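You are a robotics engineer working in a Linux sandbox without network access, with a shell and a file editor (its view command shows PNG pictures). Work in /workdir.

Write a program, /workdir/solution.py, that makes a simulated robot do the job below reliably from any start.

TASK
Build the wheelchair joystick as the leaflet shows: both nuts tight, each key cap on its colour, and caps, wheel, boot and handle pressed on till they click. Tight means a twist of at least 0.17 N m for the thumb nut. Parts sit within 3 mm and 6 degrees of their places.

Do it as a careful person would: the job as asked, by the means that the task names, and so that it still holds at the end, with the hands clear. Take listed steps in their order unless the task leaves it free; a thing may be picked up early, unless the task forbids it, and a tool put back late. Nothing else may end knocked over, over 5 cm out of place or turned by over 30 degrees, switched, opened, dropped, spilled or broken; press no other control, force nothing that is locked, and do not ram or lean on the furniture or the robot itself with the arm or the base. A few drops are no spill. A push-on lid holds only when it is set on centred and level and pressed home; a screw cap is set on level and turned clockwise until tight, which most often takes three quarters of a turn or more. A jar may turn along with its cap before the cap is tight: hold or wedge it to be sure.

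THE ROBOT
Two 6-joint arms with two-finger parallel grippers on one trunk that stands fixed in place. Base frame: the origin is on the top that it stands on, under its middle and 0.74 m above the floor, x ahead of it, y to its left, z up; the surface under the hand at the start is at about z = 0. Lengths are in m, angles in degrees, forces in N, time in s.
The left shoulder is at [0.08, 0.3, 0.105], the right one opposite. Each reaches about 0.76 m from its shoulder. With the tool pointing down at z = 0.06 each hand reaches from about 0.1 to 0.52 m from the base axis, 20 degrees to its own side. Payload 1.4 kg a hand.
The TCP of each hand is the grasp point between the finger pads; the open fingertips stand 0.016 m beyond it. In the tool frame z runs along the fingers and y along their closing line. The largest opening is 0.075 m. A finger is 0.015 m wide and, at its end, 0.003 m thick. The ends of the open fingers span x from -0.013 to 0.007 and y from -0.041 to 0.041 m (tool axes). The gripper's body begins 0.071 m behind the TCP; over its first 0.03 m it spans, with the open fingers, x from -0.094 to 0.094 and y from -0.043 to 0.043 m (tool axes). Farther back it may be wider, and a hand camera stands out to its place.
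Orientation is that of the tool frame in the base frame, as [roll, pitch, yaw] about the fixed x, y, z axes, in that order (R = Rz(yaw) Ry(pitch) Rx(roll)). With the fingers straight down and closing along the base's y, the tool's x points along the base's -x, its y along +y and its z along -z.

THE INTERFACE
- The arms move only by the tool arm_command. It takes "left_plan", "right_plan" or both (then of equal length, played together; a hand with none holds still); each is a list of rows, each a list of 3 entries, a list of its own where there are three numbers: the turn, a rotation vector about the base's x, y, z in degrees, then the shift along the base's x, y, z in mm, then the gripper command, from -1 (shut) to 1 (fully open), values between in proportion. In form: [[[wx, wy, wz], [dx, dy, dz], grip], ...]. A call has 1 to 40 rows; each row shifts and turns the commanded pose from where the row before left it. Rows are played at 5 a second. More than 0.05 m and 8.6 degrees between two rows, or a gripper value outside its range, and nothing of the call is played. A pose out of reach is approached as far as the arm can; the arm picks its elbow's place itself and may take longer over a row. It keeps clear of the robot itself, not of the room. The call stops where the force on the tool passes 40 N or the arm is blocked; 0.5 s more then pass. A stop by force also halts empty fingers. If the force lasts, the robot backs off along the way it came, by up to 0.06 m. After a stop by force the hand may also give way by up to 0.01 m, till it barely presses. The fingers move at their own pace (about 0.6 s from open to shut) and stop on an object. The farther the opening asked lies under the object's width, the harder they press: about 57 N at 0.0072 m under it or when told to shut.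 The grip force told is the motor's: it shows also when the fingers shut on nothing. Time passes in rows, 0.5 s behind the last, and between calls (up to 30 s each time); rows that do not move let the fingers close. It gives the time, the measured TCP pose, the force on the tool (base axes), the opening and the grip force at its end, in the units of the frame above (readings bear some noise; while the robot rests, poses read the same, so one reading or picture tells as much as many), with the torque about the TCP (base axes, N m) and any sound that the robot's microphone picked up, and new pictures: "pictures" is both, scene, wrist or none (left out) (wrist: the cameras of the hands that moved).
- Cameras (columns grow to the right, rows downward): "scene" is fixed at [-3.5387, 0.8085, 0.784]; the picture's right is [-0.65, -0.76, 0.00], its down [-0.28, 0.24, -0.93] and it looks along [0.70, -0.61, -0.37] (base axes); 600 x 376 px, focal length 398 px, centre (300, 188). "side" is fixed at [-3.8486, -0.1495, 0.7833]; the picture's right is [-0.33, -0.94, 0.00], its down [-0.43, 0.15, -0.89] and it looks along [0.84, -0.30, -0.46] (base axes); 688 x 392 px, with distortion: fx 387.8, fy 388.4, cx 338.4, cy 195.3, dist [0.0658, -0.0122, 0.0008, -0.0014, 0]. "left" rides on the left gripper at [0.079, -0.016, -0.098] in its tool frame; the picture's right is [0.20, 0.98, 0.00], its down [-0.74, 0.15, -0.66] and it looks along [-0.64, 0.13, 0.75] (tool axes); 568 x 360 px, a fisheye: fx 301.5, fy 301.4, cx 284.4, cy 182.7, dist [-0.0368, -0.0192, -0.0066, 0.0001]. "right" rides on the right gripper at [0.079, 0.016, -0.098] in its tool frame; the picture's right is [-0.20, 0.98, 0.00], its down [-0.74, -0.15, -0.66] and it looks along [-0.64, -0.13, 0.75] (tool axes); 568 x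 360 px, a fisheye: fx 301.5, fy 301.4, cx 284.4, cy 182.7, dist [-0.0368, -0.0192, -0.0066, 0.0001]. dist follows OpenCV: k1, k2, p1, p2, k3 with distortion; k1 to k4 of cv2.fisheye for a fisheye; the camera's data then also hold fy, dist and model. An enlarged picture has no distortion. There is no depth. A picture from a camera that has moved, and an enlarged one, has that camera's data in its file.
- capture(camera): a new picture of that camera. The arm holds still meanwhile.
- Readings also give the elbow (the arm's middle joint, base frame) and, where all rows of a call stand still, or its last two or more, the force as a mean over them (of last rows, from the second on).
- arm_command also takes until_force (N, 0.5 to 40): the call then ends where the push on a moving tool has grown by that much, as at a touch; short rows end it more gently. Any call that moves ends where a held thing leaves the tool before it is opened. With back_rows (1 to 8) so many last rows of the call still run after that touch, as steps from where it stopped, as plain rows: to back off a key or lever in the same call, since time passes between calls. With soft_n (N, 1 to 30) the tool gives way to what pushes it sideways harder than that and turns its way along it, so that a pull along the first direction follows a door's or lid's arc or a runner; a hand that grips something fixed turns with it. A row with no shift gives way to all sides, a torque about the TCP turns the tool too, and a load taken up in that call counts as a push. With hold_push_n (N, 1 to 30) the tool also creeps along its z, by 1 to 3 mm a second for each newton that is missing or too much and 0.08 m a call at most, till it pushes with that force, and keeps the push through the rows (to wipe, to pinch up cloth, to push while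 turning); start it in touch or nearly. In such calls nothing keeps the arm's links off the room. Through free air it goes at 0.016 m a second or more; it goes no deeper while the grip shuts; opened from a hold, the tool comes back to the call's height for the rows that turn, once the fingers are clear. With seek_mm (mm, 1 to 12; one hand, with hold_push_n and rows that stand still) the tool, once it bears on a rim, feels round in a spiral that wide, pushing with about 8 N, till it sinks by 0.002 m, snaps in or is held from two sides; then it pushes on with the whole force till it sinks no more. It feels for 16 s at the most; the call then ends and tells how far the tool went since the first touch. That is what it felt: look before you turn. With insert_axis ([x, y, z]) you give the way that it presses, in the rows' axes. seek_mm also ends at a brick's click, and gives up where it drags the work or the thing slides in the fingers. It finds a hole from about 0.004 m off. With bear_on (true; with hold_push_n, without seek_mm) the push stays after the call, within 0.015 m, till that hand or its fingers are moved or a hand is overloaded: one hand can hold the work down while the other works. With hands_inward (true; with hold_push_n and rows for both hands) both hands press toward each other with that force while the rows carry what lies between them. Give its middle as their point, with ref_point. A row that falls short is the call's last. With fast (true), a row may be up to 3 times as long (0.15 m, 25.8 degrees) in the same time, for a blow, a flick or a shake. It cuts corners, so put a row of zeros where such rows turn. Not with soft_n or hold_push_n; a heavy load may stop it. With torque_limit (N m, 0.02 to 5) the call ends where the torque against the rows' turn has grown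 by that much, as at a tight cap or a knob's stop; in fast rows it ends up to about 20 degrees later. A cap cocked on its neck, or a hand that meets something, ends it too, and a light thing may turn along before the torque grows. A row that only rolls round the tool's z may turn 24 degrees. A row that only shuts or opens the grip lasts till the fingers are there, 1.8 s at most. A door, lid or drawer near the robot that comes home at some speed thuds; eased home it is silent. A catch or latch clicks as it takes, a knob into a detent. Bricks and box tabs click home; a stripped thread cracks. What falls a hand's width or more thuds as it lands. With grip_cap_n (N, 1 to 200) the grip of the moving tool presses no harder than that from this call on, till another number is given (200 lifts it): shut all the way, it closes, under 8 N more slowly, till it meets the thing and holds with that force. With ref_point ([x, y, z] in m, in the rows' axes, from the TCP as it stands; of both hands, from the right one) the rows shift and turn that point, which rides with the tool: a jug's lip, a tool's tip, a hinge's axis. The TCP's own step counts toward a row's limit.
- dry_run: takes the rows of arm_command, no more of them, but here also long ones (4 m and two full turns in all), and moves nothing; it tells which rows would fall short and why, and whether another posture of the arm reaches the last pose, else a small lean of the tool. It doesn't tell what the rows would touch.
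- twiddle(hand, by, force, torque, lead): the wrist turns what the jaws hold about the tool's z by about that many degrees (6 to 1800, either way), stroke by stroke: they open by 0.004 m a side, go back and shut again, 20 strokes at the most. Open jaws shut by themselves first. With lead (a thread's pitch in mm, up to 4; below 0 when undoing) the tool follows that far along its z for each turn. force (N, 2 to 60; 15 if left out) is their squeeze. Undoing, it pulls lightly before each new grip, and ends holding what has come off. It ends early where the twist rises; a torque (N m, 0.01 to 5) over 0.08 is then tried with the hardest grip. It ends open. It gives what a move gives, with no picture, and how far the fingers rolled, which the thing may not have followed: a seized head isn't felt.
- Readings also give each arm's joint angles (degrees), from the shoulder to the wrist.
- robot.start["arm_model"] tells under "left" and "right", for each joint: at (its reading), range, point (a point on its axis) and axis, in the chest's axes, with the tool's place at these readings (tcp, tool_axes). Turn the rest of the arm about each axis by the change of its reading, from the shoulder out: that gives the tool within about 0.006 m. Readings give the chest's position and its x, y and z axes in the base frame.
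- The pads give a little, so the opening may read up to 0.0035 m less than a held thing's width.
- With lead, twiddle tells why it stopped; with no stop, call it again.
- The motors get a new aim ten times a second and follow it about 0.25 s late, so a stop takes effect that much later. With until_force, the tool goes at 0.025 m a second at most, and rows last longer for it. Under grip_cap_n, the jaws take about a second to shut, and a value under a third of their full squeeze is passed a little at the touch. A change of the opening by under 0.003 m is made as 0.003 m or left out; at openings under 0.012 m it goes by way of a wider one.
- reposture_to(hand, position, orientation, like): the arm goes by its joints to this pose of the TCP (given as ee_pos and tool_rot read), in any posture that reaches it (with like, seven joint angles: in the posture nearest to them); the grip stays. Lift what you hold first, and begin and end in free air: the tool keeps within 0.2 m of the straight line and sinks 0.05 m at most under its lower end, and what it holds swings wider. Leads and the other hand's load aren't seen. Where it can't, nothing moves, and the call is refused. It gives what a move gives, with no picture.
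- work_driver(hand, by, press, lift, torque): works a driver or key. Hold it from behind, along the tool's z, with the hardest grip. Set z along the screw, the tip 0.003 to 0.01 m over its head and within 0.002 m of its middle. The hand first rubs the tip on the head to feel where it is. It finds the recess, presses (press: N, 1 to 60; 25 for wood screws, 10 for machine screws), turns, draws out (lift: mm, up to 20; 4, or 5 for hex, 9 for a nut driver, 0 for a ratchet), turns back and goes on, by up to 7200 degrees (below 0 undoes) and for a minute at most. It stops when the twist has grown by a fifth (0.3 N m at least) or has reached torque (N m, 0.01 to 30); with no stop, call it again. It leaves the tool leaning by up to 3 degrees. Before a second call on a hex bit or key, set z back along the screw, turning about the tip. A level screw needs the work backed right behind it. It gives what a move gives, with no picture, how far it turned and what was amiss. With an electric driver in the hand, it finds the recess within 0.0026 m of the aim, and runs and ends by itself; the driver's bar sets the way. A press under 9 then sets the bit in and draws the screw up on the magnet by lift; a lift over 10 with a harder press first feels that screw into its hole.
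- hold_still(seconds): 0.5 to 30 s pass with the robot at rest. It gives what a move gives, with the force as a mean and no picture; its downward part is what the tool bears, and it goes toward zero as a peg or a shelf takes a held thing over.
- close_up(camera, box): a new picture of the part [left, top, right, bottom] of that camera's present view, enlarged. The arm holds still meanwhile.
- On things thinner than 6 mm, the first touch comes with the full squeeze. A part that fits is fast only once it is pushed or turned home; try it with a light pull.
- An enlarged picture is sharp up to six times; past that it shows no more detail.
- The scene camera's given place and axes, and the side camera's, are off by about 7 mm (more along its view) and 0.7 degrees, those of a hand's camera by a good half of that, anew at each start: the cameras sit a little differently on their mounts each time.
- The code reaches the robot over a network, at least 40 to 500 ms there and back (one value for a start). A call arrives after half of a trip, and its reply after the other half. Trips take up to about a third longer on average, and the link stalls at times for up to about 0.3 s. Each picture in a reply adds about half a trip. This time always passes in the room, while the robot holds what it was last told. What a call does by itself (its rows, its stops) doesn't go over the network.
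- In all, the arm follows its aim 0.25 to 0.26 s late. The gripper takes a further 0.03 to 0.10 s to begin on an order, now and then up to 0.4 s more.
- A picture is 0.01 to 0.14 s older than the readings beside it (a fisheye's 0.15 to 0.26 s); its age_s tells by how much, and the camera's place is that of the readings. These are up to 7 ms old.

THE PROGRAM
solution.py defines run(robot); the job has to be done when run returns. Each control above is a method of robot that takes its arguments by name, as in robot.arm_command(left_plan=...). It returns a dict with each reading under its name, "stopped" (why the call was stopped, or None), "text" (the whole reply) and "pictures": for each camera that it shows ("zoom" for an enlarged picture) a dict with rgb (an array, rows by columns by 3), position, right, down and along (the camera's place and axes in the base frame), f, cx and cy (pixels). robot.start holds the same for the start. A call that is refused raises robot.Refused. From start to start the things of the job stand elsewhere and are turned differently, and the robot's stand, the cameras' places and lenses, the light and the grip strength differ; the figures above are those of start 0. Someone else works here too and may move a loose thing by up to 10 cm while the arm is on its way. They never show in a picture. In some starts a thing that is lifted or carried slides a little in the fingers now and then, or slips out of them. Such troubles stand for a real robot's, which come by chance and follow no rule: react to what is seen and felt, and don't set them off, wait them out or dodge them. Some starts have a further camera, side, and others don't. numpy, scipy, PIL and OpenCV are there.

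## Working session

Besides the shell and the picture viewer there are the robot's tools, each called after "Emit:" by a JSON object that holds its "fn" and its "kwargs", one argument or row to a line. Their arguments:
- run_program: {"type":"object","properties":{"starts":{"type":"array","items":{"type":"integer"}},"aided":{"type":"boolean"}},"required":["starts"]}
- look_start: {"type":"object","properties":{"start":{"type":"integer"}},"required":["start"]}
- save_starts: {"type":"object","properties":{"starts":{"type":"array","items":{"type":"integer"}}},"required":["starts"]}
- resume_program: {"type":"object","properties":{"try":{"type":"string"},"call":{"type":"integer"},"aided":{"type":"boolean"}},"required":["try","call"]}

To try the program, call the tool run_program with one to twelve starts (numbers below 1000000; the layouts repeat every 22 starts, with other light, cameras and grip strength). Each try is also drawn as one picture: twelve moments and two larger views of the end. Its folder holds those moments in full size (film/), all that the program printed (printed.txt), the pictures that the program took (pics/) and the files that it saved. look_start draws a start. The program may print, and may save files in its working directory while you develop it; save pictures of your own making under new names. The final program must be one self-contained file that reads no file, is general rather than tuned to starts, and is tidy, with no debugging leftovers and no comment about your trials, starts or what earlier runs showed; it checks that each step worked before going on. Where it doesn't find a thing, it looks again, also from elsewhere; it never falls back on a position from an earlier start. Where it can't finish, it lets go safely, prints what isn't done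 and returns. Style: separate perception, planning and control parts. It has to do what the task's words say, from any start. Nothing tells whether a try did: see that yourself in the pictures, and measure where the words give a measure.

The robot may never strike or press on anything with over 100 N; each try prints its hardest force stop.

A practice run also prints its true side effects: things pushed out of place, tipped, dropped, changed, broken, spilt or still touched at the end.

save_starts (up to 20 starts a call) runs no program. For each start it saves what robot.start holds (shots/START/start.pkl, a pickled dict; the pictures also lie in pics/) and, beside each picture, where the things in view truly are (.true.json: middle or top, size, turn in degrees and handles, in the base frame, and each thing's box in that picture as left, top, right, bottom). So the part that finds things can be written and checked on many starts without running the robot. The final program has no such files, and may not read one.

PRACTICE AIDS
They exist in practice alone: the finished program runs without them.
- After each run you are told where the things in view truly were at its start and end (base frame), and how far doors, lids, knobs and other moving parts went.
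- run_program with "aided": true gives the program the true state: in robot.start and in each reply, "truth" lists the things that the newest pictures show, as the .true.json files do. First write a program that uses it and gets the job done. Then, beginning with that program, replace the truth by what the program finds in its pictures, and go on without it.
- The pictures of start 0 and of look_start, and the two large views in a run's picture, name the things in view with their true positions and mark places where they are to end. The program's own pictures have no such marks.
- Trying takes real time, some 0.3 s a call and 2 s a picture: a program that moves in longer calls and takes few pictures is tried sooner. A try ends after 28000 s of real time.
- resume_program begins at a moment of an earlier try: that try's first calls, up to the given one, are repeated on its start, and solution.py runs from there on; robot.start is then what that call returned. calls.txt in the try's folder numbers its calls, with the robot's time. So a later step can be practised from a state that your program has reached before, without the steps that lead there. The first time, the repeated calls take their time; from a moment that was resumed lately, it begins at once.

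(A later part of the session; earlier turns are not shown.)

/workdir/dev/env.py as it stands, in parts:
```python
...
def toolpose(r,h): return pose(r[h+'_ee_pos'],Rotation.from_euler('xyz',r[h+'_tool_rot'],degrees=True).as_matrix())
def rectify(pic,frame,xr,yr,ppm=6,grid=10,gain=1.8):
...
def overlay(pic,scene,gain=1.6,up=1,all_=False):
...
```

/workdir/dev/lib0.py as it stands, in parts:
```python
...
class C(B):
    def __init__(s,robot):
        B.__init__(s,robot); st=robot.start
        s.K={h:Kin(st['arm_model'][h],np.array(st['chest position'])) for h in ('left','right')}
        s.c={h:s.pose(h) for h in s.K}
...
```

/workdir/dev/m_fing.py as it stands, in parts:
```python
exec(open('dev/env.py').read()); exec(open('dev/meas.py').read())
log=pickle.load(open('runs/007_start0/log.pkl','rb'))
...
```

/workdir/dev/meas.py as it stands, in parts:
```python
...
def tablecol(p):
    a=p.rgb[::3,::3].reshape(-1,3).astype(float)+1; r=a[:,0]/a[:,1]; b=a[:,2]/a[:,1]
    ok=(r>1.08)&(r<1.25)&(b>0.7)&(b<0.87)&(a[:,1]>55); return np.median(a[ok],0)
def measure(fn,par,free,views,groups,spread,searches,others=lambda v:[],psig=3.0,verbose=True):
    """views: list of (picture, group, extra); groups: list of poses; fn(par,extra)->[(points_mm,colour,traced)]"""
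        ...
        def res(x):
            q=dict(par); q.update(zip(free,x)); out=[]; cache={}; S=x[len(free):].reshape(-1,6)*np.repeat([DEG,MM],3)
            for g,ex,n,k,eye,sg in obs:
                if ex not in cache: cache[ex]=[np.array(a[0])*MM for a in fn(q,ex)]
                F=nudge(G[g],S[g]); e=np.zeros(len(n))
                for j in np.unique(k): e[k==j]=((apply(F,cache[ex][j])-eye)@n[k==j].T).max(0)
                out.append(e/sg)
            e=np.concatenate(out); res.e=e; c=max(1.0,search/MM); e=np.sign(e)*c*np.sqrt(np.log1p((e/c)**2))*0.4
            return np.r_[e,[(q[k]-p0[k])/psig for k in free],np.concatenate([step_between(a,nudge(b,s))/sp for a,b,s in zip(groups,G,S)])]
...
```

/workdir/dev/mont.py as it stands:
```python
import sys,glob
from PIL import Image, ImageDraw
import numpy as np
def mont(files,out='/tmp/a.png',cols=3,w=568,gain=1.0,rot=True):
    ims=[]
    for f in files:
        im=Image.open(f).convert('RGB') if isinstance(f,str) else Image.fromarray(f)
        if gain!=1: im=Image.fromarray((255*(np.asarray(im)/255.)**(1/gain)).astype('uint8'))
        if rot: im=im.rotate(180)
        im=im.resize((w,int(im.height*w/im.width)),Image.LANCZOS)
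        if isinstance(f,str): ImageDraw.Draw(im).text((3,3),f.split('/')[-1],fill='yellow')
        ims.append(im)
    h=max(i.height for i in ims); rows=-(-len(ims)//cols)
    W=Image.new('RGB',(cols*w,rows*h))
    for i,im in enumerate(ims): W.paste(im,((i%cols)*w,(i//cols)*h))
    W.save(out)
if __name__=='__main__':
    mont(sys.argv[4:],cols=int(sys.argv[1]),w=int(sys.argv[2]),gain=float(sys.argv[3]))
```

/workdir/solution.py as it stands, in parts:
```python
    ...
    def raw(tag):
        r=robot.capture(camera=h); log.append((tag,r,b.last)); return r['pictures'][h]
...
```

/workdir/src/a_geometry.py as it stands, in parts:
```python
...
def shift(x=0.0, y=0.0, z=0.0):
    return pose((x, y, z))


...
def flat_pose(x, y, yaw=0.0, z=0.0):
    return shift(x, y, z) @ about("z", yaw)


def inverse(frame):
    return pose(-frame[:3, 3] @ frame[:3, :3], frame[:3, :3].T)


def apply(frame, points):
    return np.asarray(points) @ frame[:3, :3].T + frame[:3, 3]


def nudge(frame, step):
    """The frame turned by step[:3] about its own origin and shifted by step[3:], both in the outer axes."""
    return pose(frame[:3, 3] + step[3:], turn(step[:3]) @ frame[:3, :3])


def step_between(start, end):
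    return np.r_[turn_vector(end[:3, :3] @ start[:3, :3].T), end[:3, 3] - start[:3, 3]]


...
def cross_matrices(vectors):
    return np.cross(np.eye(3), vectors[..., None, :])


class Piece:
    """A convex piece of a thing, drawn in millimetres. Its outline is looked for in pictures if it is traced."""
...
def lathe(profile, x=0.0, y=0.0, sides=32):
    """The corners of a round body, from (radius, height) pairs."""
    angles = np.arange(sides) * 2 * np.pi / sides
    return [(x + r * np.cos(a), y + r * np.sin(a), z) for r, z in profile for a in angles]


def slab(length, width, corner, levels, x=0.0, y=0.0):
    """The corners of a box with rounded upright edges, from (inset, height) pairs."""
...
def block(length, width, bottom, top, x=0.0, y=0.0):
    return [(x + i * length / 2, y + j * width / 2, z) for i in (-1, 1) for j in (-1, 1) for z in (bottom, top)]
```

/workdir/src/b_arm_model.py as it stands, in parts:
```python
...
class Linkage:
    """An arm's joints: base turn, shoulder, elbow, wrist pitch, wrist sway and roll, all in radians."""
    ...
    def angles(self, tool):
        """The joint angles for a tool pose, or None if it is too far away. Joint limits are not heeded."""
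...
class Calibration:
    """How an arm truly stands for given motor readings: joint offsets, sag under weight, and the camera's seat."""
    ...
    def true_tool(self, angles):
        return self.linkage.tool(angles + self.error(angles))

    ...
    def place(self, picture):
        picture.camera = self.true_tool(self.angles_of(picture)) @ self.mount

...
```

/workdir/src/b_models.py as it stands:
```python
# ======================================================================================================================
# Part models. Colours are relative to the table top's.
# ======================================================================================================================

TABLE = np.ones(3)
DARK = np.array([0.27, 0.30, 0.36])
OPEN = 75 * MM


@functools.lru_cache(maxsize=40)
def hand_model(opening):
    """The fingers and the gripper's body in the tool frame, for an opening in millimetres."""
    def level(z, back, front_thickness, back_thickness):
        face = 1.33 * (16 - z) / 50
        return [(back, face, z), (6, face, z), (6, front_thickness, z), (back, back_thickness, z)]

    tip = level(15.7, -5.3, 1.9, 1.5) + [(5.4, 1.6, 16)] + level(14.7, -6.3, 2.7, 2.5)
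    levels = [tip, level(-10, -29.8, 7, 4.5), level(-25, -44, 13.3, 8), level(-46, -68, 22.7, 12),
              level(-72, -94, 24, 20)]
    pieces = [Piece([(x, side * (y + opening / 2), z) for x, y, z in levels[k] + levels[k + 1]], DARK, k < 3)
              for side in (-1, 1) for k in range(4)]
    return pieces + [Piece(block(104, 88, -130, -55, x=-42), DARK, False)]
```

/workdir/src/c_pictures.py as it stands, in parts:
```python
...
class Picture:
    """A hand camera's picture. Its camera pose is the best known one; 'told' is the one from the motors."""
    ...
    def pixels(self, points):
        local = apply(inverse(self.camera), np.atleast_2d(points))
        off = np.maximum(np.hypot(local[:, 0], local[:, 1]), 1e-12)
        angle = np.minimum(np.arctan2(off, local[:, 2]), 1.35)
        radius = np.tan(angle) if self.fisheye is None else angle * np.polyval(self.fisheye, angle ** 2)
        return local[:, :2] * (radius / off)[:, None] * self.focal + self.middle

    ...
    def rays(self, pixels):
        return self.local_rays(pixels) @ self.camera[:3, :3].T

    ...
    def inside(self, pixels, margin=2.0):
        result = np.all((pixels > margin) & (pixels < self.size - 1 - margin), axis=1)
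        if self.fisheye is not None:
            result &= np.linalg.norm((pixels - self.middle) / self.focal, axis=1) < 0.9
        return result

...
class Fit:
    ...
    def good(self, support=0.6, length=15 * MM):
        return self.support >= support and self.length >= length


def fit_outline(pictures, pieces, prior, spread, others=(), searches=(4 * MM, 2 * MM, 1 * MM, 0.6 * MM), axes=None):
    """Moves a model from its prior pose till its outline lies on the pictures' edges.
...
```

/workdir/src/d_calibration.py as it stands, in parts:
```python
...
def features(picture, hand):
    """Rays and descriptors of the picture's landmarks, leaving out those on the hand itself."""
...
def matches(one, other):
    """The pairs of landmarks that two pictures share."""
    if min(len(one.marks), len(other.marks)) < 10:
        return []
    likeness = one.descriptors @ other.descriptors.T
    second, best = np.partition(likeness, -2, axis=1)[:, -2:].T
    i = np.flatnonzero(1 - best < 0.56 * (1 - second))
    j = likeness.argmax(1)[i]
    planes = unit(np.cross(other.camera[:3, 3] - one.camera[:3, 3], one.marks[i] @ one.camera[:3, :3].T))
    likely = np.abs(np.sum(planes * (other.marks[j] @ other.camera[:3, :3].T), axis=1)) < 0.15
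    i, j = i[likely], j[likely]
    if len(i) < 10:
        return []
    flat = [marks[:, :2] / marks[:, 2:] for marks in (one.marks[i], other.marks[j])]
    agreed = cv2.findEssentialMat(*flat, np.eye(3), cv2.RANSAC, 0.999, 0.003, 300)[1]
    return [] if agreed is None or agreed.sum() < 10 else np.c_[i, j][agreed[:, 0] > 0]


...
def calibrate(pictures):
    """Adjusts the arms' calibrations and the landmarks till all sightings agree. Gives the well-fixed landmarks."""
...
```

View /tmp/a.png

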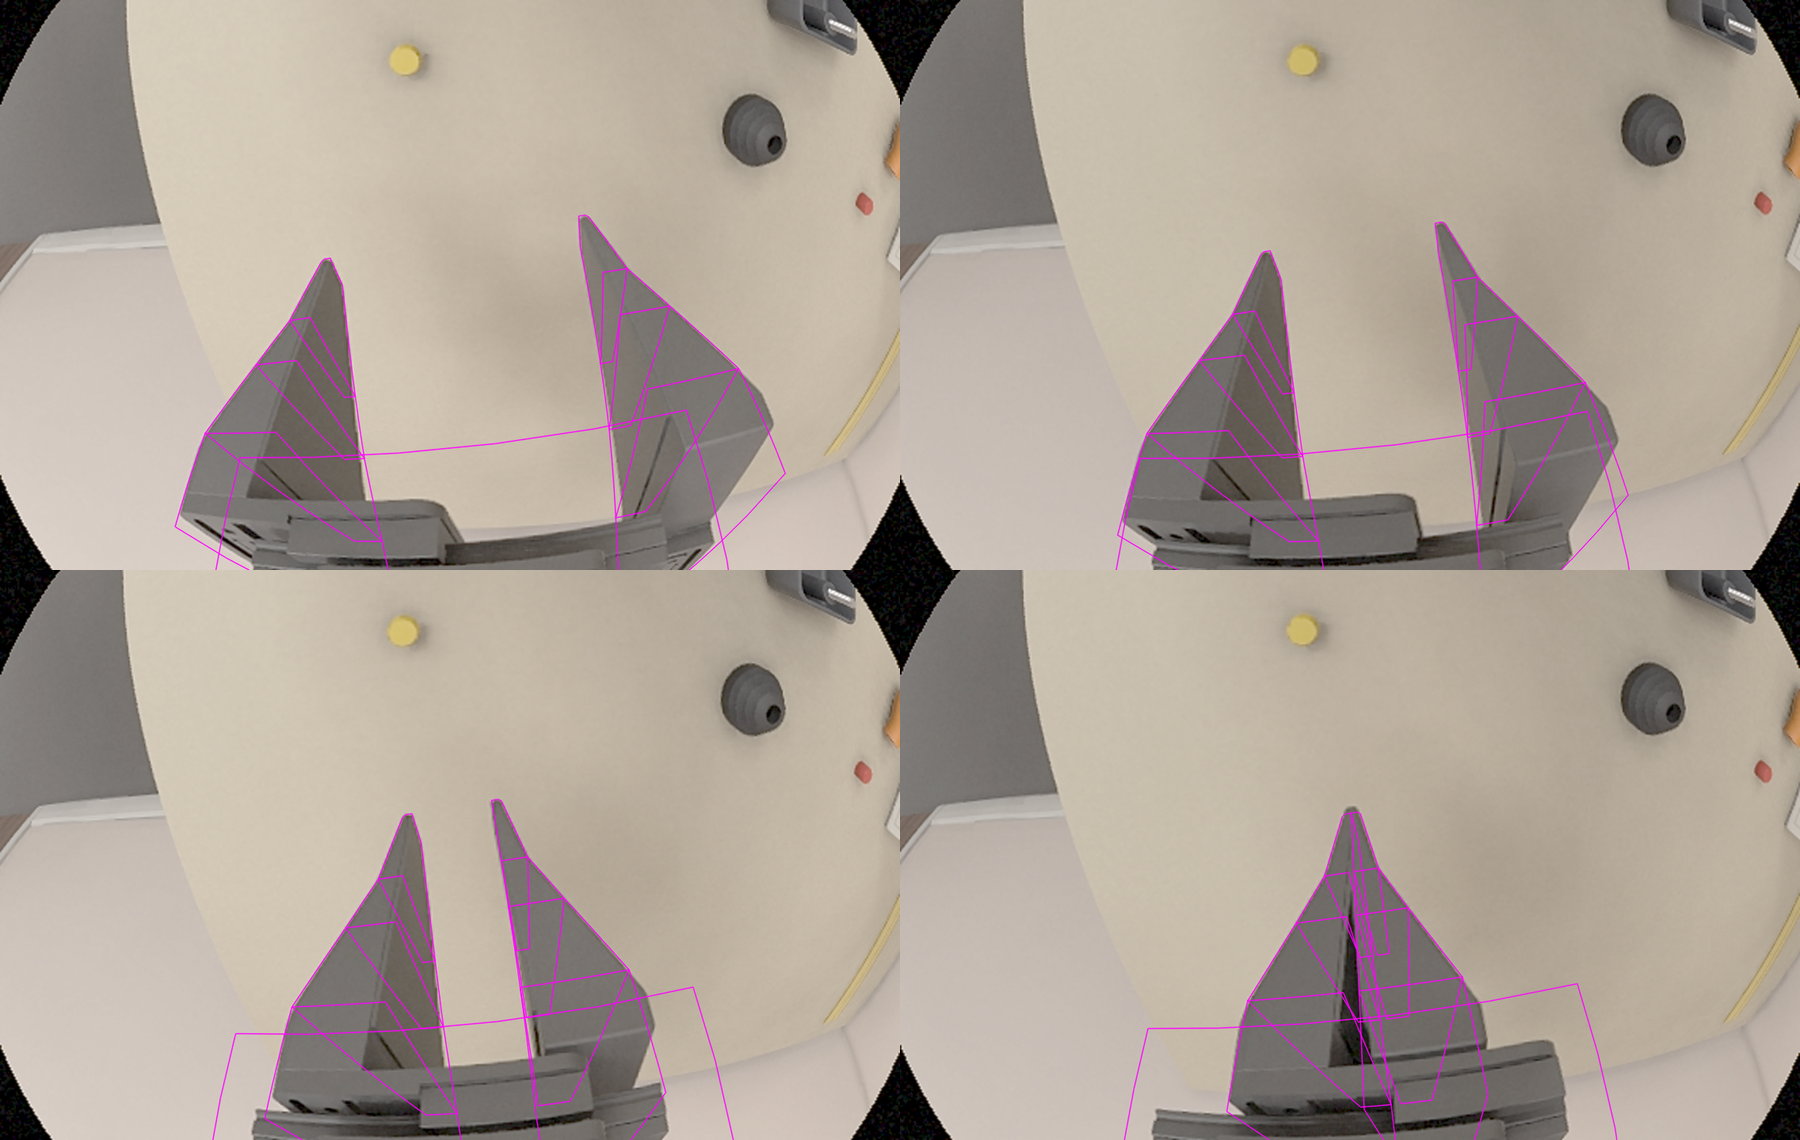

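View /tmp/b.png

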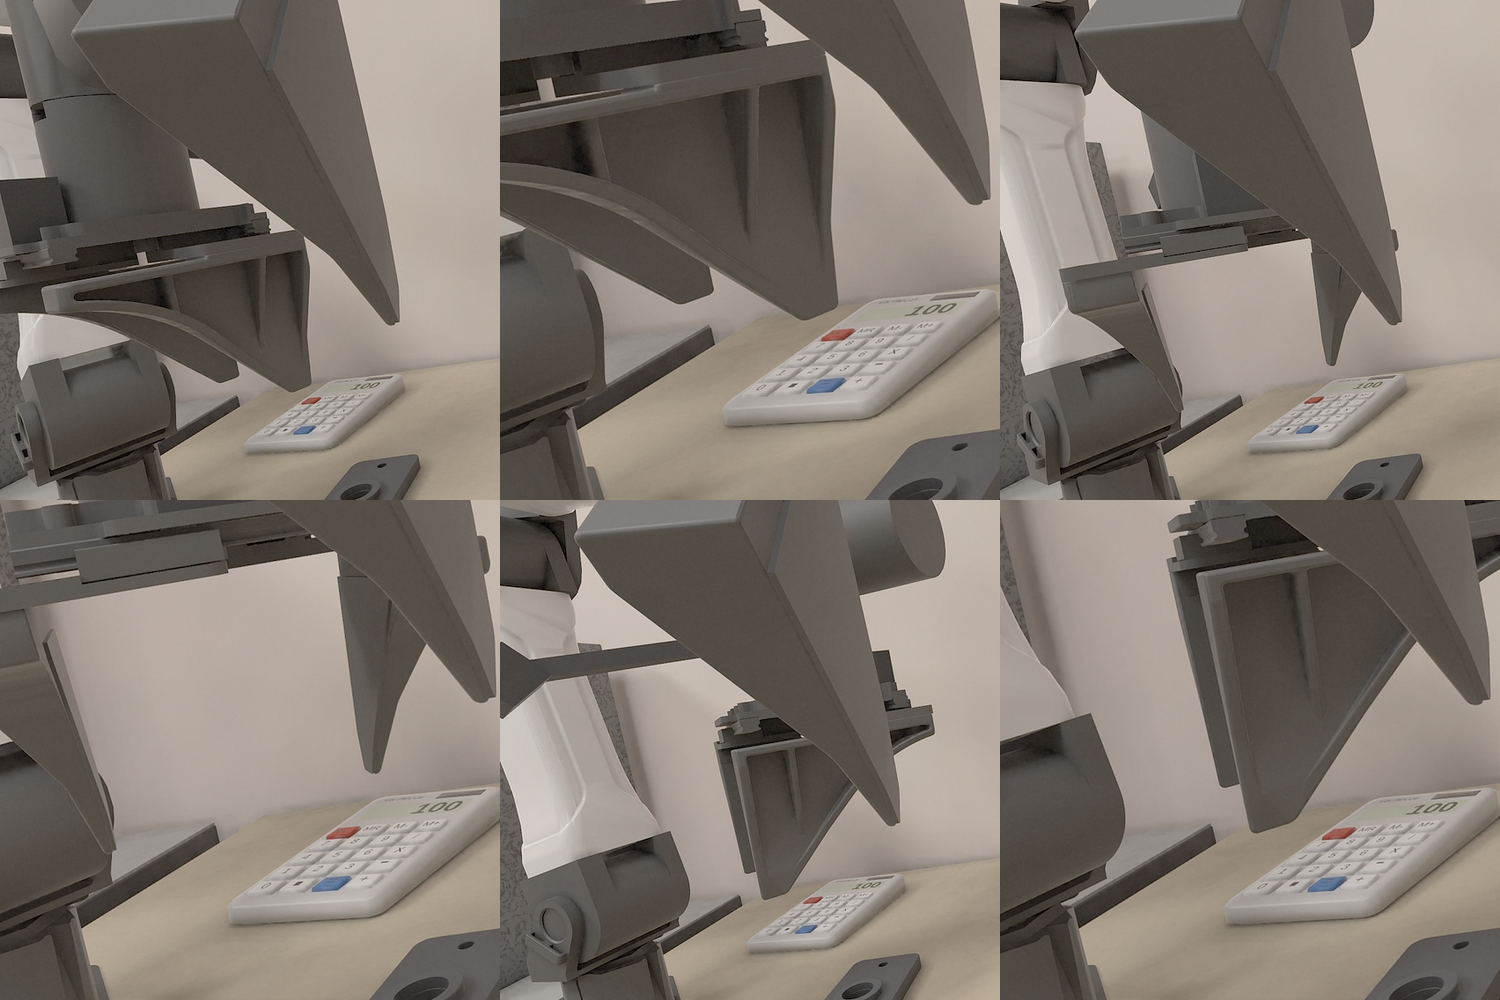

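```bash
cd /workdir && sed -i 's/block(104, 88, -130, -55, x=-42)/block(104, 88, -130, -66, x=-42)/' src/b_models.py && cat >> src/d_calibration.py <<'E'
def find_camera_seat(calibration, pictures):
    """Learns where the camera sits on its hand from the open fingers in its pictures."""
    for picture in pictures:
        picture.camera = calibration.told_mount
    hand = hand_model(round(OPEN / MM))
    rough = fit_outline(pictures, hand, np.eye(4), (0.01, 0.01, 0.01, 5, 5, 5), searches=np.array([9, 6, 3, 2]) * MM)
    fit = fit_outline(pictures, hand, rough.pose, (0.01, 0.01, 0.01, 5, 5, 5), searches=np.array([2, 1]) * MM)
    if fit.good():
        calibration.mount = calibration.seen_mount = inverse(fit.pose) @ calibration.told_mount
        at_fingers = np.block([[np.eye(3), np.zeros((3, 3))],
                               [cross_matrices(calibration.mount[:3, 3]), np.eye(3)]])
        calibration.mount_information = at_fingers.T @ np.diag(np.repeat([0.35 * DEG, 0.6 * MM], 3) ** -2) @ at_fingers


E
cat > dev/t_cal.py <<'E'
exec(open('dev/env.py').read()); exec(open('dev/meas.py').read())
U=np.repeat([DEG,MM],3)
def docal(st,items,verbose=True):
    cal={}; pics=[]
    for h in ('right','left'):
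        it=[(p,r) for hh,p,r in items if hh==h]
        if not it: continue
        Ms=[inverse(toolpose(r,h))@Picture(p).told for p,r in it]
        M=nudge(Ms[0],np.median([step_between(Ms[0],m) for m in Ms],0))
        cal[h]=c=Calibration(Linkage(st['arm_model'][h],np.array(st['chest position'])),M); P=[]
        for p,r in it:
            p=Picture(p); p.table_colour=tablecol(p); p.calibration=c; P.append(p)
        find_camera_seat(c,P[::3])
        for p in P:
            c.place(p); p.marks,p.descriptors=features(p,(hand_model(75),p.camera@inverse(c.mount)))
        pics+=P
    t=time.time(); X=calibrate(pics); C,e,play=calibrate.debug; sd=np.sqrt(np.diag(C))
    if verbose:
        print('time',round(time.time()-t,1),'pts',len(X),'obs',len(e),'med px',np.median(e)*300,'play',play.std(0)/DEG,'table pts',(np.abs(X[:,2])<.002).sum())
        for k,(h,c) in enumerate(cal.items()):
            print(' ',h,c.values[:6]/DEG,'sd',sd[18*k:18*k+6]/DEG,'sag',(c.values[6:]+c.SAG)[1:5]/DEG,'seat',step_between(c.told_mount,c.seen_mount)[3:]/MM,'+',step_between(c.seen_mount,c.mount)/U)
    return cal,pics,X
if __name__=='__main__':
  for s in (1,3,13):
    log=pickle.load(open(f'runs/005_start{s}/log.pkl','rb')); st=log[0][1]
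    it=[(h,r['pictures'][h],r) for h,r in log[1:]]
    for sub in (it,it[::2],it[1::2]):
        cal,pics,X=docal(st,sub); c=cal['right']; T=flat_pose(0.25,-0.1,45,0.06)@DOWN
        print('   err at work',step_between(T,c.true_tool(c.linkage.angles(T)))/U)
E
python3 dev/t_cal.py
```

```text
time 35.0 pts 844 obs 5718 med px 0.34509978249689405 play [0.29 0.1  0.08 0.07 0.14 0.21] table pts 82
  right [-0.24  0.66 -0.89  2.49 -2.04 -1.45] sd [0.06 0.09 0.48 0.12 0.05 0.32] sag [0.   0.17 0.94 2.5 ] seat [0.58 2.32 3.38] + [-0.14  0.13 -0.04  1.29 -0.25  0.63]
  left [-0.41 -0.04 -0.11  0.01 -1.93 -0.53] sd [0.06 0.11 0.5  0.12 0.08 0.32] sag [0.07 0.1  0.82 2.02] seat [-1.75  2.2   6.  ] + [-0.15  0.44 -0.22  0.19  0.28 -0.56]
   err at work [ -3.56   0.64   1.27  -1.17 -13.01  -0.39]
time 10.2 pts 407 obs 2159 med px 0.2885638370268003 play [0.26 0.09 0.07 0.06 0.14 0.18] table pts 41
  right [-0.32  1.03 -0.59  2.44 -1.98 -1.36] sd [0.1  0.16 0.56 0.18 0.09 0.33] sag [-0.03  0.12  0.71  1.77] seat [0.56 2.32 3.44] + [-0.25 -0.   -0.12  1.44 -0.24 -0.63]
  left [-0.44 -0.28  0.29 -0.06 -1.93 -0.53] sd [0.11 0.18 0.55 0.17 0.13 0.33] sag [0.05 0.07 0.79 1.53] seat [-1.92  2.21  6.1 ] + [-0.1   0.53 -0.18 -0.63  0.26 -0.38]
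   err at work [ -3.68   0.84   1.09  -1.24 -13.27  -1.47]
time 7.5 pts 489 obs 2746 med px 0.28755472710375657 play [0.28 0.08 0.06 0.08 0.14 0.23] table pts 22
  right [-0.19  0.26 -0.87  2.39 -2.15 -1.42] sd [0.09 0.14 0.56 0.18 0.07 0.33] sag [0.05 0.2  1.06 2.43] seat [0.53 2.27 3.47] + [-0.15  0.14 -0.01  1.19 -0.33  0.82]
  left [-0.44 -0.04 -0.53  0.22 -1.73 -0.51] sd [0.1  0.19 0.61 0.2  0.11 0.33] sag [0.09 0.15 0.72 2.03] seat [-1.7   2.21  6.11] + [-0.07  0.39 -0.14  0.52  0.19 -0.99]
   err at work [ -3.63   0.54   1.29  -1.37 -13.32  -0.68]
time 38.0 pts 812 obs 5453 med px 0.32261059429450983 play [0.41 0.13 0.12 0.11 0.21 0.33] table pts 83
  right [ 0.47 -0.02 -0.51 -0.83  1.32  0.48] sd [0.06 0.09 0.47 0.12 0.05 0.32] sag [0.01 0.26 0.86 2.59] seat [-1.64 -1.84  2.44] + [ 0.11  0.15 -0.03  0.97  0.29 -0.58]
  left [ 1.53 -0.6   0.25  1.76 -2.27  2.41] sd [0.07 0.12 0.5  0.13 0.08 0.33] sag [0.07 0.12 1.01 3.5 ] seat [-1.02 -5.08  2.26] + [ 0.55  0.6  -0.1   0.39  1.39 -1.35]
   err at work [ 1.01  0.86 -0.01 -4.68  4.46 -3.29]
time 10.1 pts 414 obs 2173 med px 0.29659243375647876 play [0.35 0.12 0.09 0.11 0.19 0.24] table pts 48
  right [ 0.41 -0.18  0.78 -1.4   1.29  0.37] sd [0.1  0.16 0.56 0.18 0.09 0.33] sag [0.03 0.15 1.15 1.59] seat [-1.54 -1.86  2.5 ] + [ 0.1  -0.19 -0.14  2.1   0.53 -0.37]
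  left [ 1.64 -0.09  0.95  0.57 -2.39  2.28] sd [0.11 0.19 0.66 0.28 0.13 0.4 ] sag [0.05 0.18 1.15 2.41] seat [0. 0. 0.] + [ 0.75  0.35  0.14  0.58 -3.65 -1.97]
   err at work [ 0.86  0.96  0.04 -5.55  2.82 -6.43]
time 10.4 pts 511 obs 2717 med px 0.2919525536784787 play [0.42 0.09 0.11 0.08 0.22 0.35] table pts 53
  right [ 0.75 -0.17 -0.41 -0.66  1.23  0.75] sd [0.1  0.15 0.55 0.16 0.07 0.33] sag [0.08 0.2  0.84 2.73] seat [-1.74 -1.83  2.36] + [ 0.1   0.24  0.09  0.44 -0.   -0.29]
  left [ 1.32 -0.8  -0.3   2.17 -2.27  2.39] sd [0.11 0.2  0.57 0.18 0.13 0.34] sag [0.11 0.14 1.06 3.2 ] seat [-1.12 -5.11  2.58] + [ 0.41  0.76 -0.35 -0.08  1.77 -1.17]
   err at work [ 0.76  0.97  0.01 -5.63  5.36 -3.7 ]
time 48.0 pts 931 obs 6413 med px 0.3041242530252283 play [0.23 0.09 0.06 0.07 0.13 0.17] table pts 53
  right [ 1.29  0.43 -1.97  1.14  0.21 -1.28] sd [0.06 0.09 0.48 0.12 0.05 0.32] sag [0.02 0.24 0.64 1.53] seat [-0.4  -1.62 -2.05] + [-0.23 -0.03 -0.13  0.74 -0.19 -0.61]
  left [ 1.98 -0.44  0.23  3.05 -2.49  4.59] sd [0.06 0.11 0.5  0.13 0.08 0.32] sag [0.06 0.08 0.85 2.45] seat [-3.12 -4.34  8.91] + [-0.02  0.23  0.04  0.21  0.21 -1.3 ]
   err at work [-0.45  0.71  2.57 -4.69  3.54  1.24]
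time 10.5 pts 522 obs 2775 med px 0.27375346116432187 play [0.21 0.11 0.07 0.06 0.14 0.15] table pts 20
  right [ 1.39  0.46 -1.6   1.15  0.26 -1.25] sd [0.09 0.15 0.57 0.19 0.08 0.33] sag [0.03 0.17 0.59 1.5 ] seat [-0.38 -1.58 -2.13] + [-0.18 -0.17 -0.17  1.08 -0.01 -0.7 ]
  left [ 2.15 -0.75  0.72  3.   -2.65  4.63] sd [0.1  0.17 0.55 0.17 0.12 0.33] sag [ 0.08 -0.    0.84  2.13] seat [-3.08 -4.31  8.77] + [-0.06  0.5   0.09 -0.51  0.04 -0.95]
   err at work [-0.49  0.83  2.63 -5.34  3.75  0.91]
time 11.1 pts 571 obs 3090 med px 0.25265050365831354 play [0.23 0.07 0.05 0.05 0.1  0.16] table pts 23
  right [ 1.41  0.09 -1.16  0.81  0.24 -1.19] sd [0.09 0.14 0.55 0.17 0.07 0.33] sag [0.05 0.18 0.86 1.5 ] seat [-0.42 -1.6  -2.08] + [-0.25 -0.01 -0.09  0.41 -0.29 -0.28]
  left [ 1.79 -0.81  0.41  2.61 -2.42  4.5 ] sd [0.1  0.19 0.6  0.19 0.11 0.33] sag [0.08 0.18 1.02 2.11] seat [-3.04 -4.41  8.66] + [-0.1   0.19  0.11 -0.32 -0.1  -1.39]
   err at work [-0.43  0.73  2.6  -6.01  3.13 -0.03]
```

```bash
cd /workdir && df -h . | tail -1; ls runs/007_start0 runs/007_start0/pics | head -20; head -5 runs/007_start0/calls.txt; cat > /tmp/v.py <<'E'
import cProfile,pstats
__name__='x'
exec(open('dev/t_cal.py').read())
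log=pickle.load(open(f'runs/005_start3/log.pkl','rb')); st=log[0][1]
it=[(h,r['pictures'][h],r) for h,r in log[1:]]
cProfile.runctx('docal(st,it[::2])',globals(),globals(),'/tmp/prof')
pstats.Stats('/tmp/prof').sort_stats('tottime').print_stats(8)
E
python3 /tmp/v.py | tail -18 | cut -c1-200
```

```text
/dev/vda        252G  2.1G   80G   3% /
runs/007_start0:
calls.txt
film
film.png
log.pkl
pics
printed.txt
solution.py

runs/007_start0/pics:
000_left.json
000_left.png
000_right.json
000_right.png
000_scene.json
000_scene.png
000_side.json
000_side.png
005_right.json
005_right.png
1 2.3 s arm_command
2 5.8 s arm_command
3 7.1 s arm_command
4 7.3 s capture
5 7.6 s close_up
Thu Dec 24 14:11:21 2026    /tmp/prof

         1504651 function calls (1504386 primitive calls) in 14.859 seconds

   Ordered by: internal time
   List reduced from 479 to 8 due to restriction <8>

   ncalls  tottime  percall  cumtime  percall filename:lineno(function)
      272    6.575    0.024    6.575    0.024 {findEssentialMat}
       29    3.390    0.117    3.390    0.117 {method 'detectAndCompute' of 'cv2.Feature2D' objects}
      406    0.513    0.001    7.645    0.019 /workdir/src/d_calibration.py:18(matches)
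     8752    0.393    0.000    0.393    0.000 {Rodrigues}
      438    0.295    0.001    0.295    0.001 {method 'partition' of 'numpy.ndarray' objects}
```

```bash
cd /workdir && sed -i 's/0.999, 0.003, 300)/0.99, 0.003, 100)/' src/d_calibration.py && cat > dev/p007.py <<'E'
__name__='x'
exec(open('dev/t_cal.py').read())
log=pickle.load(open('runs/007_start0/log.pkl','rb')); st=log[0][1]
idx=[i for i in range(10,72) if 'right' in log[i][1]['pictures']]
cal,pics,X=docal(st,[('right',log[i][1]['pictures']['right'],log[i][2]) for i in idx])
out={}
for i in range(10,72):
    k=max(j for j in range(len(idx)) if idx[j]<=i); raw=pics[k]; d=list(log[i][1]['pictures'].values())[0]; p=Picture(d)
    out[i]=(d,raw.camera@inverse(raw.told)@p.told, raw.camera@inverse(cal['right'].mount))
pickle.dump((out,st['truth']),open('/tmp/p007.pkl','wb'))
# raw vs zoom convention
for i in (13,34,40,60):
    a,b=Picture(out[i][0]),Picture(out[i+1][0]); g=np.mgrid[0:568,0:568][::-1].reshape(2,-1).T
    uv=a.pixels(b.told[:3,3]+b.rays(g)).reshape(568,568,2).astype('float32'); w=cv2.remap(a.rgb,uv,None,cv2.INTER_CUBIC).mean(2).astype('float32')
    z=cv2.GaussianBlur(b.rgb.mean(2).astype('float32'),(0,0),2); m=(a.inside(uv.reshape(-1,2),3).reshape(568,568)).astype('uint8')
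    cc,W=cv2.findTransformECC(z,w,np.eye(2,3,dtype='float32'),cv2.MOTION_AFFINE,(3,50,1e-5),m,1); print(i,b.focal,cc,W@[284,284,1]-284,(W[:,:2]-np.eye(2)).ravel()*100, (a.told[:3,3]-b.told[:3,3])*1000, np.median(w)/np.median(z))
E
python3 dev/p007.py
```

```text
time 3.7 pts 165 obs 703 med px 0.23836333080481562 play [0.09 0.02 0.03 0.03 0.03 0.03] table pts 4
  right [ 0.03  0.77 -0.18  2.19  1.79  1.27] sd [1.66 0.22 0.57 0.23 0.1  0.33] sag [0.02 0.13 0.47 1.35] seat [ 4.15 -0.2   0.07] + [ 0.06  0.39 -0.06  0.1   0.34 -0.66]
13 [626.1 626.1] 0.9974207380138387 [-0.16  0.2 ] [-0.15 -0.12 -0.26 -0.01] [0.  0.  0.1] 0.4853995
34 [1056.7 1056.7] 0.9937037900691389 [-1.08  0.29] [-0.58  0.01 -0.18 -0.44] [0. 0. 0.] 1.0988128
40 [973.8 973.8] 0.992832177472775 [-0.47 -0.06] [-0.21 -0.12 -0.07 -0.38] [0. 0. 0.] 0.9615432
60 [1259.2 1259.2] 0.9963478886691265 [-0.89 -0.64] [-0.45  0.5  -0.53 -0.23] [0. 0. 0.] 1.0289723
```

```bash
cd /workdir && cat > dev/m0.py <<'E'
exec(open('dev/env.py').read()); exec(open('dev/meas.py').read())
U=np.repeat([DEG,MM],3)
D7,TR=pickle.load(open('/tmp/p007.pkl','rb'))
def pic(i):
    p=Picture(D7[i][0]); p.camera=D7[i][1]; p.table_colour=tablecol(p); p.tool=D7[i][2]; return p
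def truth(name,k=0):
    o=[o for o in TR if o['name']==name][k]; return flat_pose(*o['centre'][:2],o['yaw'])
oth=lambda v:[(hand_model(75),v[0].tool)]
def colat(p,F,pt): 
    u=p.pixels(apply(F,np.array(pt)*MM))[0].round().astype(int); return (p.rgb[u[1]-2:u[1]+3,u[0]-2:u[0]+3].reshape(-1,3).mean(0)/p.table_colour)
E
cat > dev/m_case.py <<'E'
exec(open('dev/m0.py').read())
STEEL=np.array([1.1,1.2,1.45]); SH=np.array([.27,.31,.40])
def fn(p,e):
    L,W,H,r=p['L'],p['W'],p['H'],p['r']
    out=[(slab(L,W,r,[(p['ib']+p['cb'],0),(p['ib'],p['cb']),(0,H-p['ct']),(p['ct'],H)]),SH,True)]
    for x in (p['x1'],p['x2']): out.append((lathe([(p['rs'],H+1),(p['rs'],p['hs']-0.8),(p['rs']-0.8,p['hs'])],x),STEEL,True))
    out.append(([(-L/2-z,y,x+p['zc']) for x,y,z in lathe([(p['rc'],-1),(p['rc'],p['lc'])],sides=16)],SH*0.8,True))
    return out
par=dict(L=180,W=56,H=35,r=7,ib=0,cb=1,ct=0.6,x1=-75,x2=75,rs=3,hs=55,rc=5,lc=10,zc=17)
V=[(pic(i),(i-13)//3,0) for i in range(13,34) if (i-13)%3]
F=truth('joystick case'); pcs=[Piece(*a) for a in fn(par,0)]
f=fit_outline([v[0] for v in V],pcs[:1],F,[.1,.1,4,15,15,.3],searches=np.array([15,10,6,3,2])*MM); print(step_between(F,f.pose)/U,f.support)
par,G=measure(fn,par,['H','r','ib','cb','x1','x2','rs','hs','rc','lc','zc'],V,[f.pose]*7,[.15,.15,.3,1,1,.6],np.array([4,3,2,1,1,.6])*MM,oth)
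par,G=measure(fn,par,['L','W','H','r','ib','cb','ct','x1','x2','rs','hs','rc','lc','zc'],V,G,[.15,.15,.3,1,1,.6],np.array([1,.6])*MM,oth)
print(np.array([step_between(f.pose,g)/U for g in G]))
pickle.dump(G,open('/tmp/Gcase.pkl','wb'))
pcs=[Piece(*a) for a in fn(par,0)]
mont([overlay(V[k][0],[(pcs,G[V[k][1]])],gain=2) for k in (0,3,6,8,9,11)],cols=3,w=568)
E
python3 dev/m_case.py
```

```text
[  0.64   0.21   1.03 -13.48   5.38  -5.9 ] 0.576703908401803
H=35.20(0.25) r=7.81(0.15) ib=0.26(0.09) cb=3.37(0.40) x1=-76.56(0.10) x2=76.90(0.08) rs=2.95(0.04) hs=55.35(0.32) rc=4.78(0.11) lc=11.73(0.17) zc=17.78(0.35) | med res 0.38 5168
L=180.00(0.61) W=56.00(0.21) H=35.21(0.57) r=7.81(0.17) ib=0.26(0.09) cb=3.37(0.76) ct=0.60(0.17) x1=-76.56(0.28) x2=76.90(0.27) rs=2.95(0.04) hs=55.35(0.54) rc=4.78(0.12) lc=11.73(0.17) zc=17.78(0.65) | med res 0.38 5162
[[-0.15  0.15  0.08  0.77 -0.18  0.51]
 [-0.07  0.07  0.04  0.73 -0.63  0.03]
 [-0.18  0.09 -0.08  0.04  0.25 -0.33]
 [-0.16  0.15 -0.16 -1.04 -0.1  -0.33]
 [-0.03  0.13 -0.23 -0.67 -0.34  0.46]
 [ 0.02  0.14 -0.11 -0.31 -0.42  0.01]
 [-0.03  0.15 -0.01 -0.56 -0.52 -0.1 ]]
```

View /tmp/a.png

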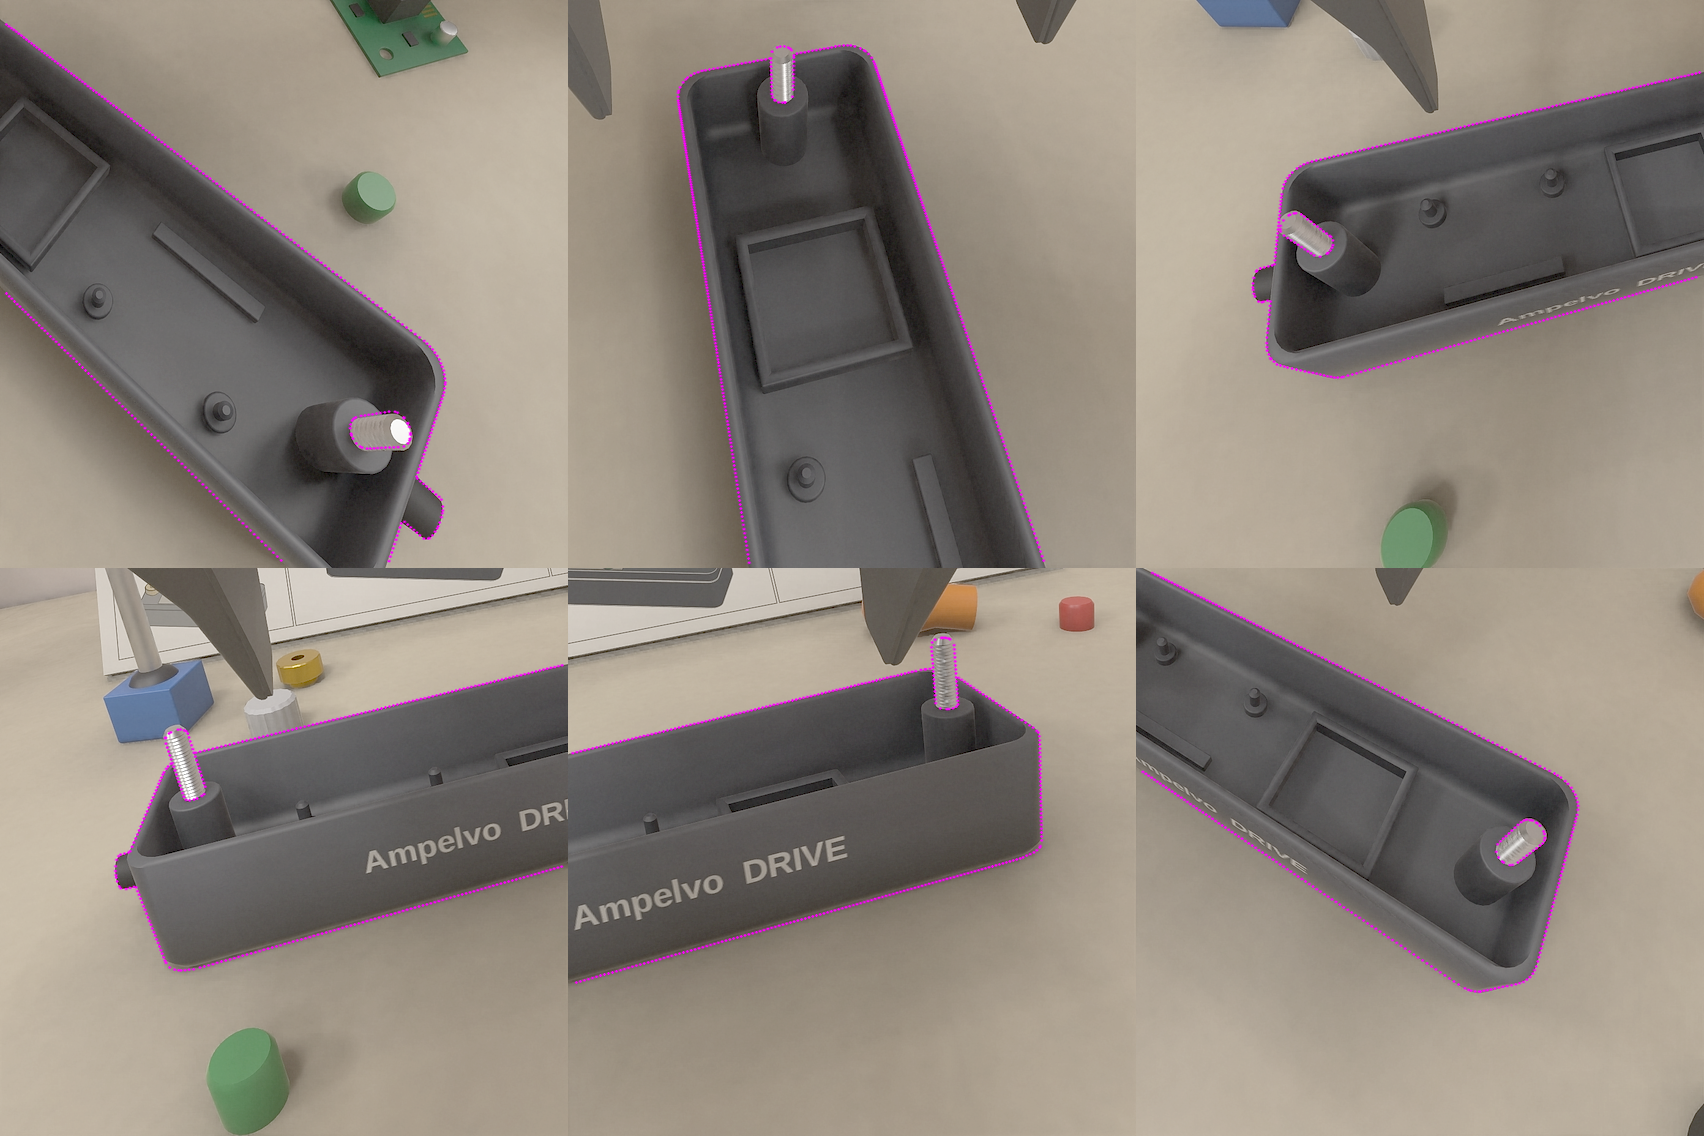

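```bash
cd /workdir && python3 - <<'E'
s=open('dev/meas.py').read()
a=s.index("e=np.concatenate(out); res.e=e;"); b=s.index("    if verbose:")
s=s[:a]+"""return np.r_[np.concatenate(out),[(q[k]-p0[k])/psig for k in free],np.concatenate([step_between(a,nudge(b,s))/sp for a,b,s in zip(groups,G,S)])]
        x=np.r_[[par[k] for k in free],np.zeros(6*len(G))]; n=sum(len(o[2]) for o in obs); r0=res(x)
        J=np.array([(res(x+0.01*d)-r0)/0.01 for d in np.eye(len(x))]).T; dx=np.zeros(len(x))
        for c in (3,2,1,1,1):
            r=r0+J@dx; w=np.ones(len(r)); w[:n]=0.4/np.sqrt(1+(r[:n]/(c*max(1.0,search/MM)))**2); Jw=J*w[:,None]
            dx=np.linalg.solve(Jw.T@Jw,-Jw.T@(r0*w))
        x=x+dx; res.e=(r0+J@dx)[:n]
        par.update(zip(free,x)); G=[nudge(g,d*np.repeat([DEG,MM],3)) for g,d in zip(G,x[len(free):].reshape(-1,6))]
    sd=np.sqrt(np.diag(np.linalg.inv(Jw.T@Jw)))
"""+s[b:]
open('dev/meas.py','w').write(s)
s=open('dev/m_case.py').read()
s=s.replace("par,G=measure(fn,par,['L','W','H','r','ib','cb','ct','x1','x2','rs','hs','rc','lc','zc'],V,G,[.15,.15,.3,1,1,.6],np.array([1,.6])*MM,oth)","par,G=measure(fn,par,['W','H','r','ib','cb','ct','x1','x2','rs','hs','rc','lc','zc'],V,G,[.3,.3,.3,1,1,2],np.array([1,1,.6,.6])*MM,oth)")
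s=s[:s.index('mont([')]+"""
o=[]
for k,xr in ((0,(-70,10)),(2,(-40,40)),(12,(-70,10)),(6,(-70,10))):
    o.append(rectify(V[k][0],G[V[k][1]]@shift(z=8*MM),xr,(-25,25),ppm=10,grid=5,gain=2.4))
for k,xr in ((1,(0,60)),(3,(0,60)),(7,(0,60)),(11,(0,60))):
    o.append(rectify(V[k][0],G[V[k][1]]@shift(z=8*MM),(-15,65),(-25,25),ppm=10,grid=5,gain=2.4))
mont([cv2.convertScaleAbs(i,alpha=2.2,beta=-120) for i in o],cols=2,w=800,rot=False)
"""
open('dev/m_case.py','w').write(s)
E
python3 dev/m_case.py
```

```text
[  0.64   0.21   1.03 -13.48   5.38  -5.9 ] 0.576703908401803
H=35.25(0.25) r=7.87(0.13) ib=0.35(0.11) cb=2.77(0.41) x1=-76.72(0.09) x2=76.88(0.08) rs=2.96(0.03) hs=56.36(0.31) rc=4.76(0.10) lc=11.86(0.15) zc=17.67(0.32) | med res 0.16 5240
W=56.08(0.11) H=35.26(0.66) r=7.87(0.18) ib=0.52(0.13) cb=2.76(0.77) ct=0.76(0.15) x1=-76.71(0.10) x2=76.86(0.09) rs=2.99(0.03) hs=55.99(0.67) rc=4.75(0.10) lc=11.81(0.16) zc=17.64(0.66) | med res 0.18 5230
[[-0.52  0.56 -0.02  0.66 -0.36  0.56]
 [-0.3   0.24  0.03  0.78 -0.94 -0.29]
 [-0.47  0.15 -0.32  0.05  0.13 -0.44]
 [-0.46  0.33 -0.26 -1.16 -0.21 -0.24]
 [-0.18  0.18 -0.37 -0.82 -0.45  0.58]
 [-0.18  0.15 -0.29 -0.43 -0.55  0.22]
 [-0.09  0.31 -0.33 -0.58 -0.68 -0.01]]
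```

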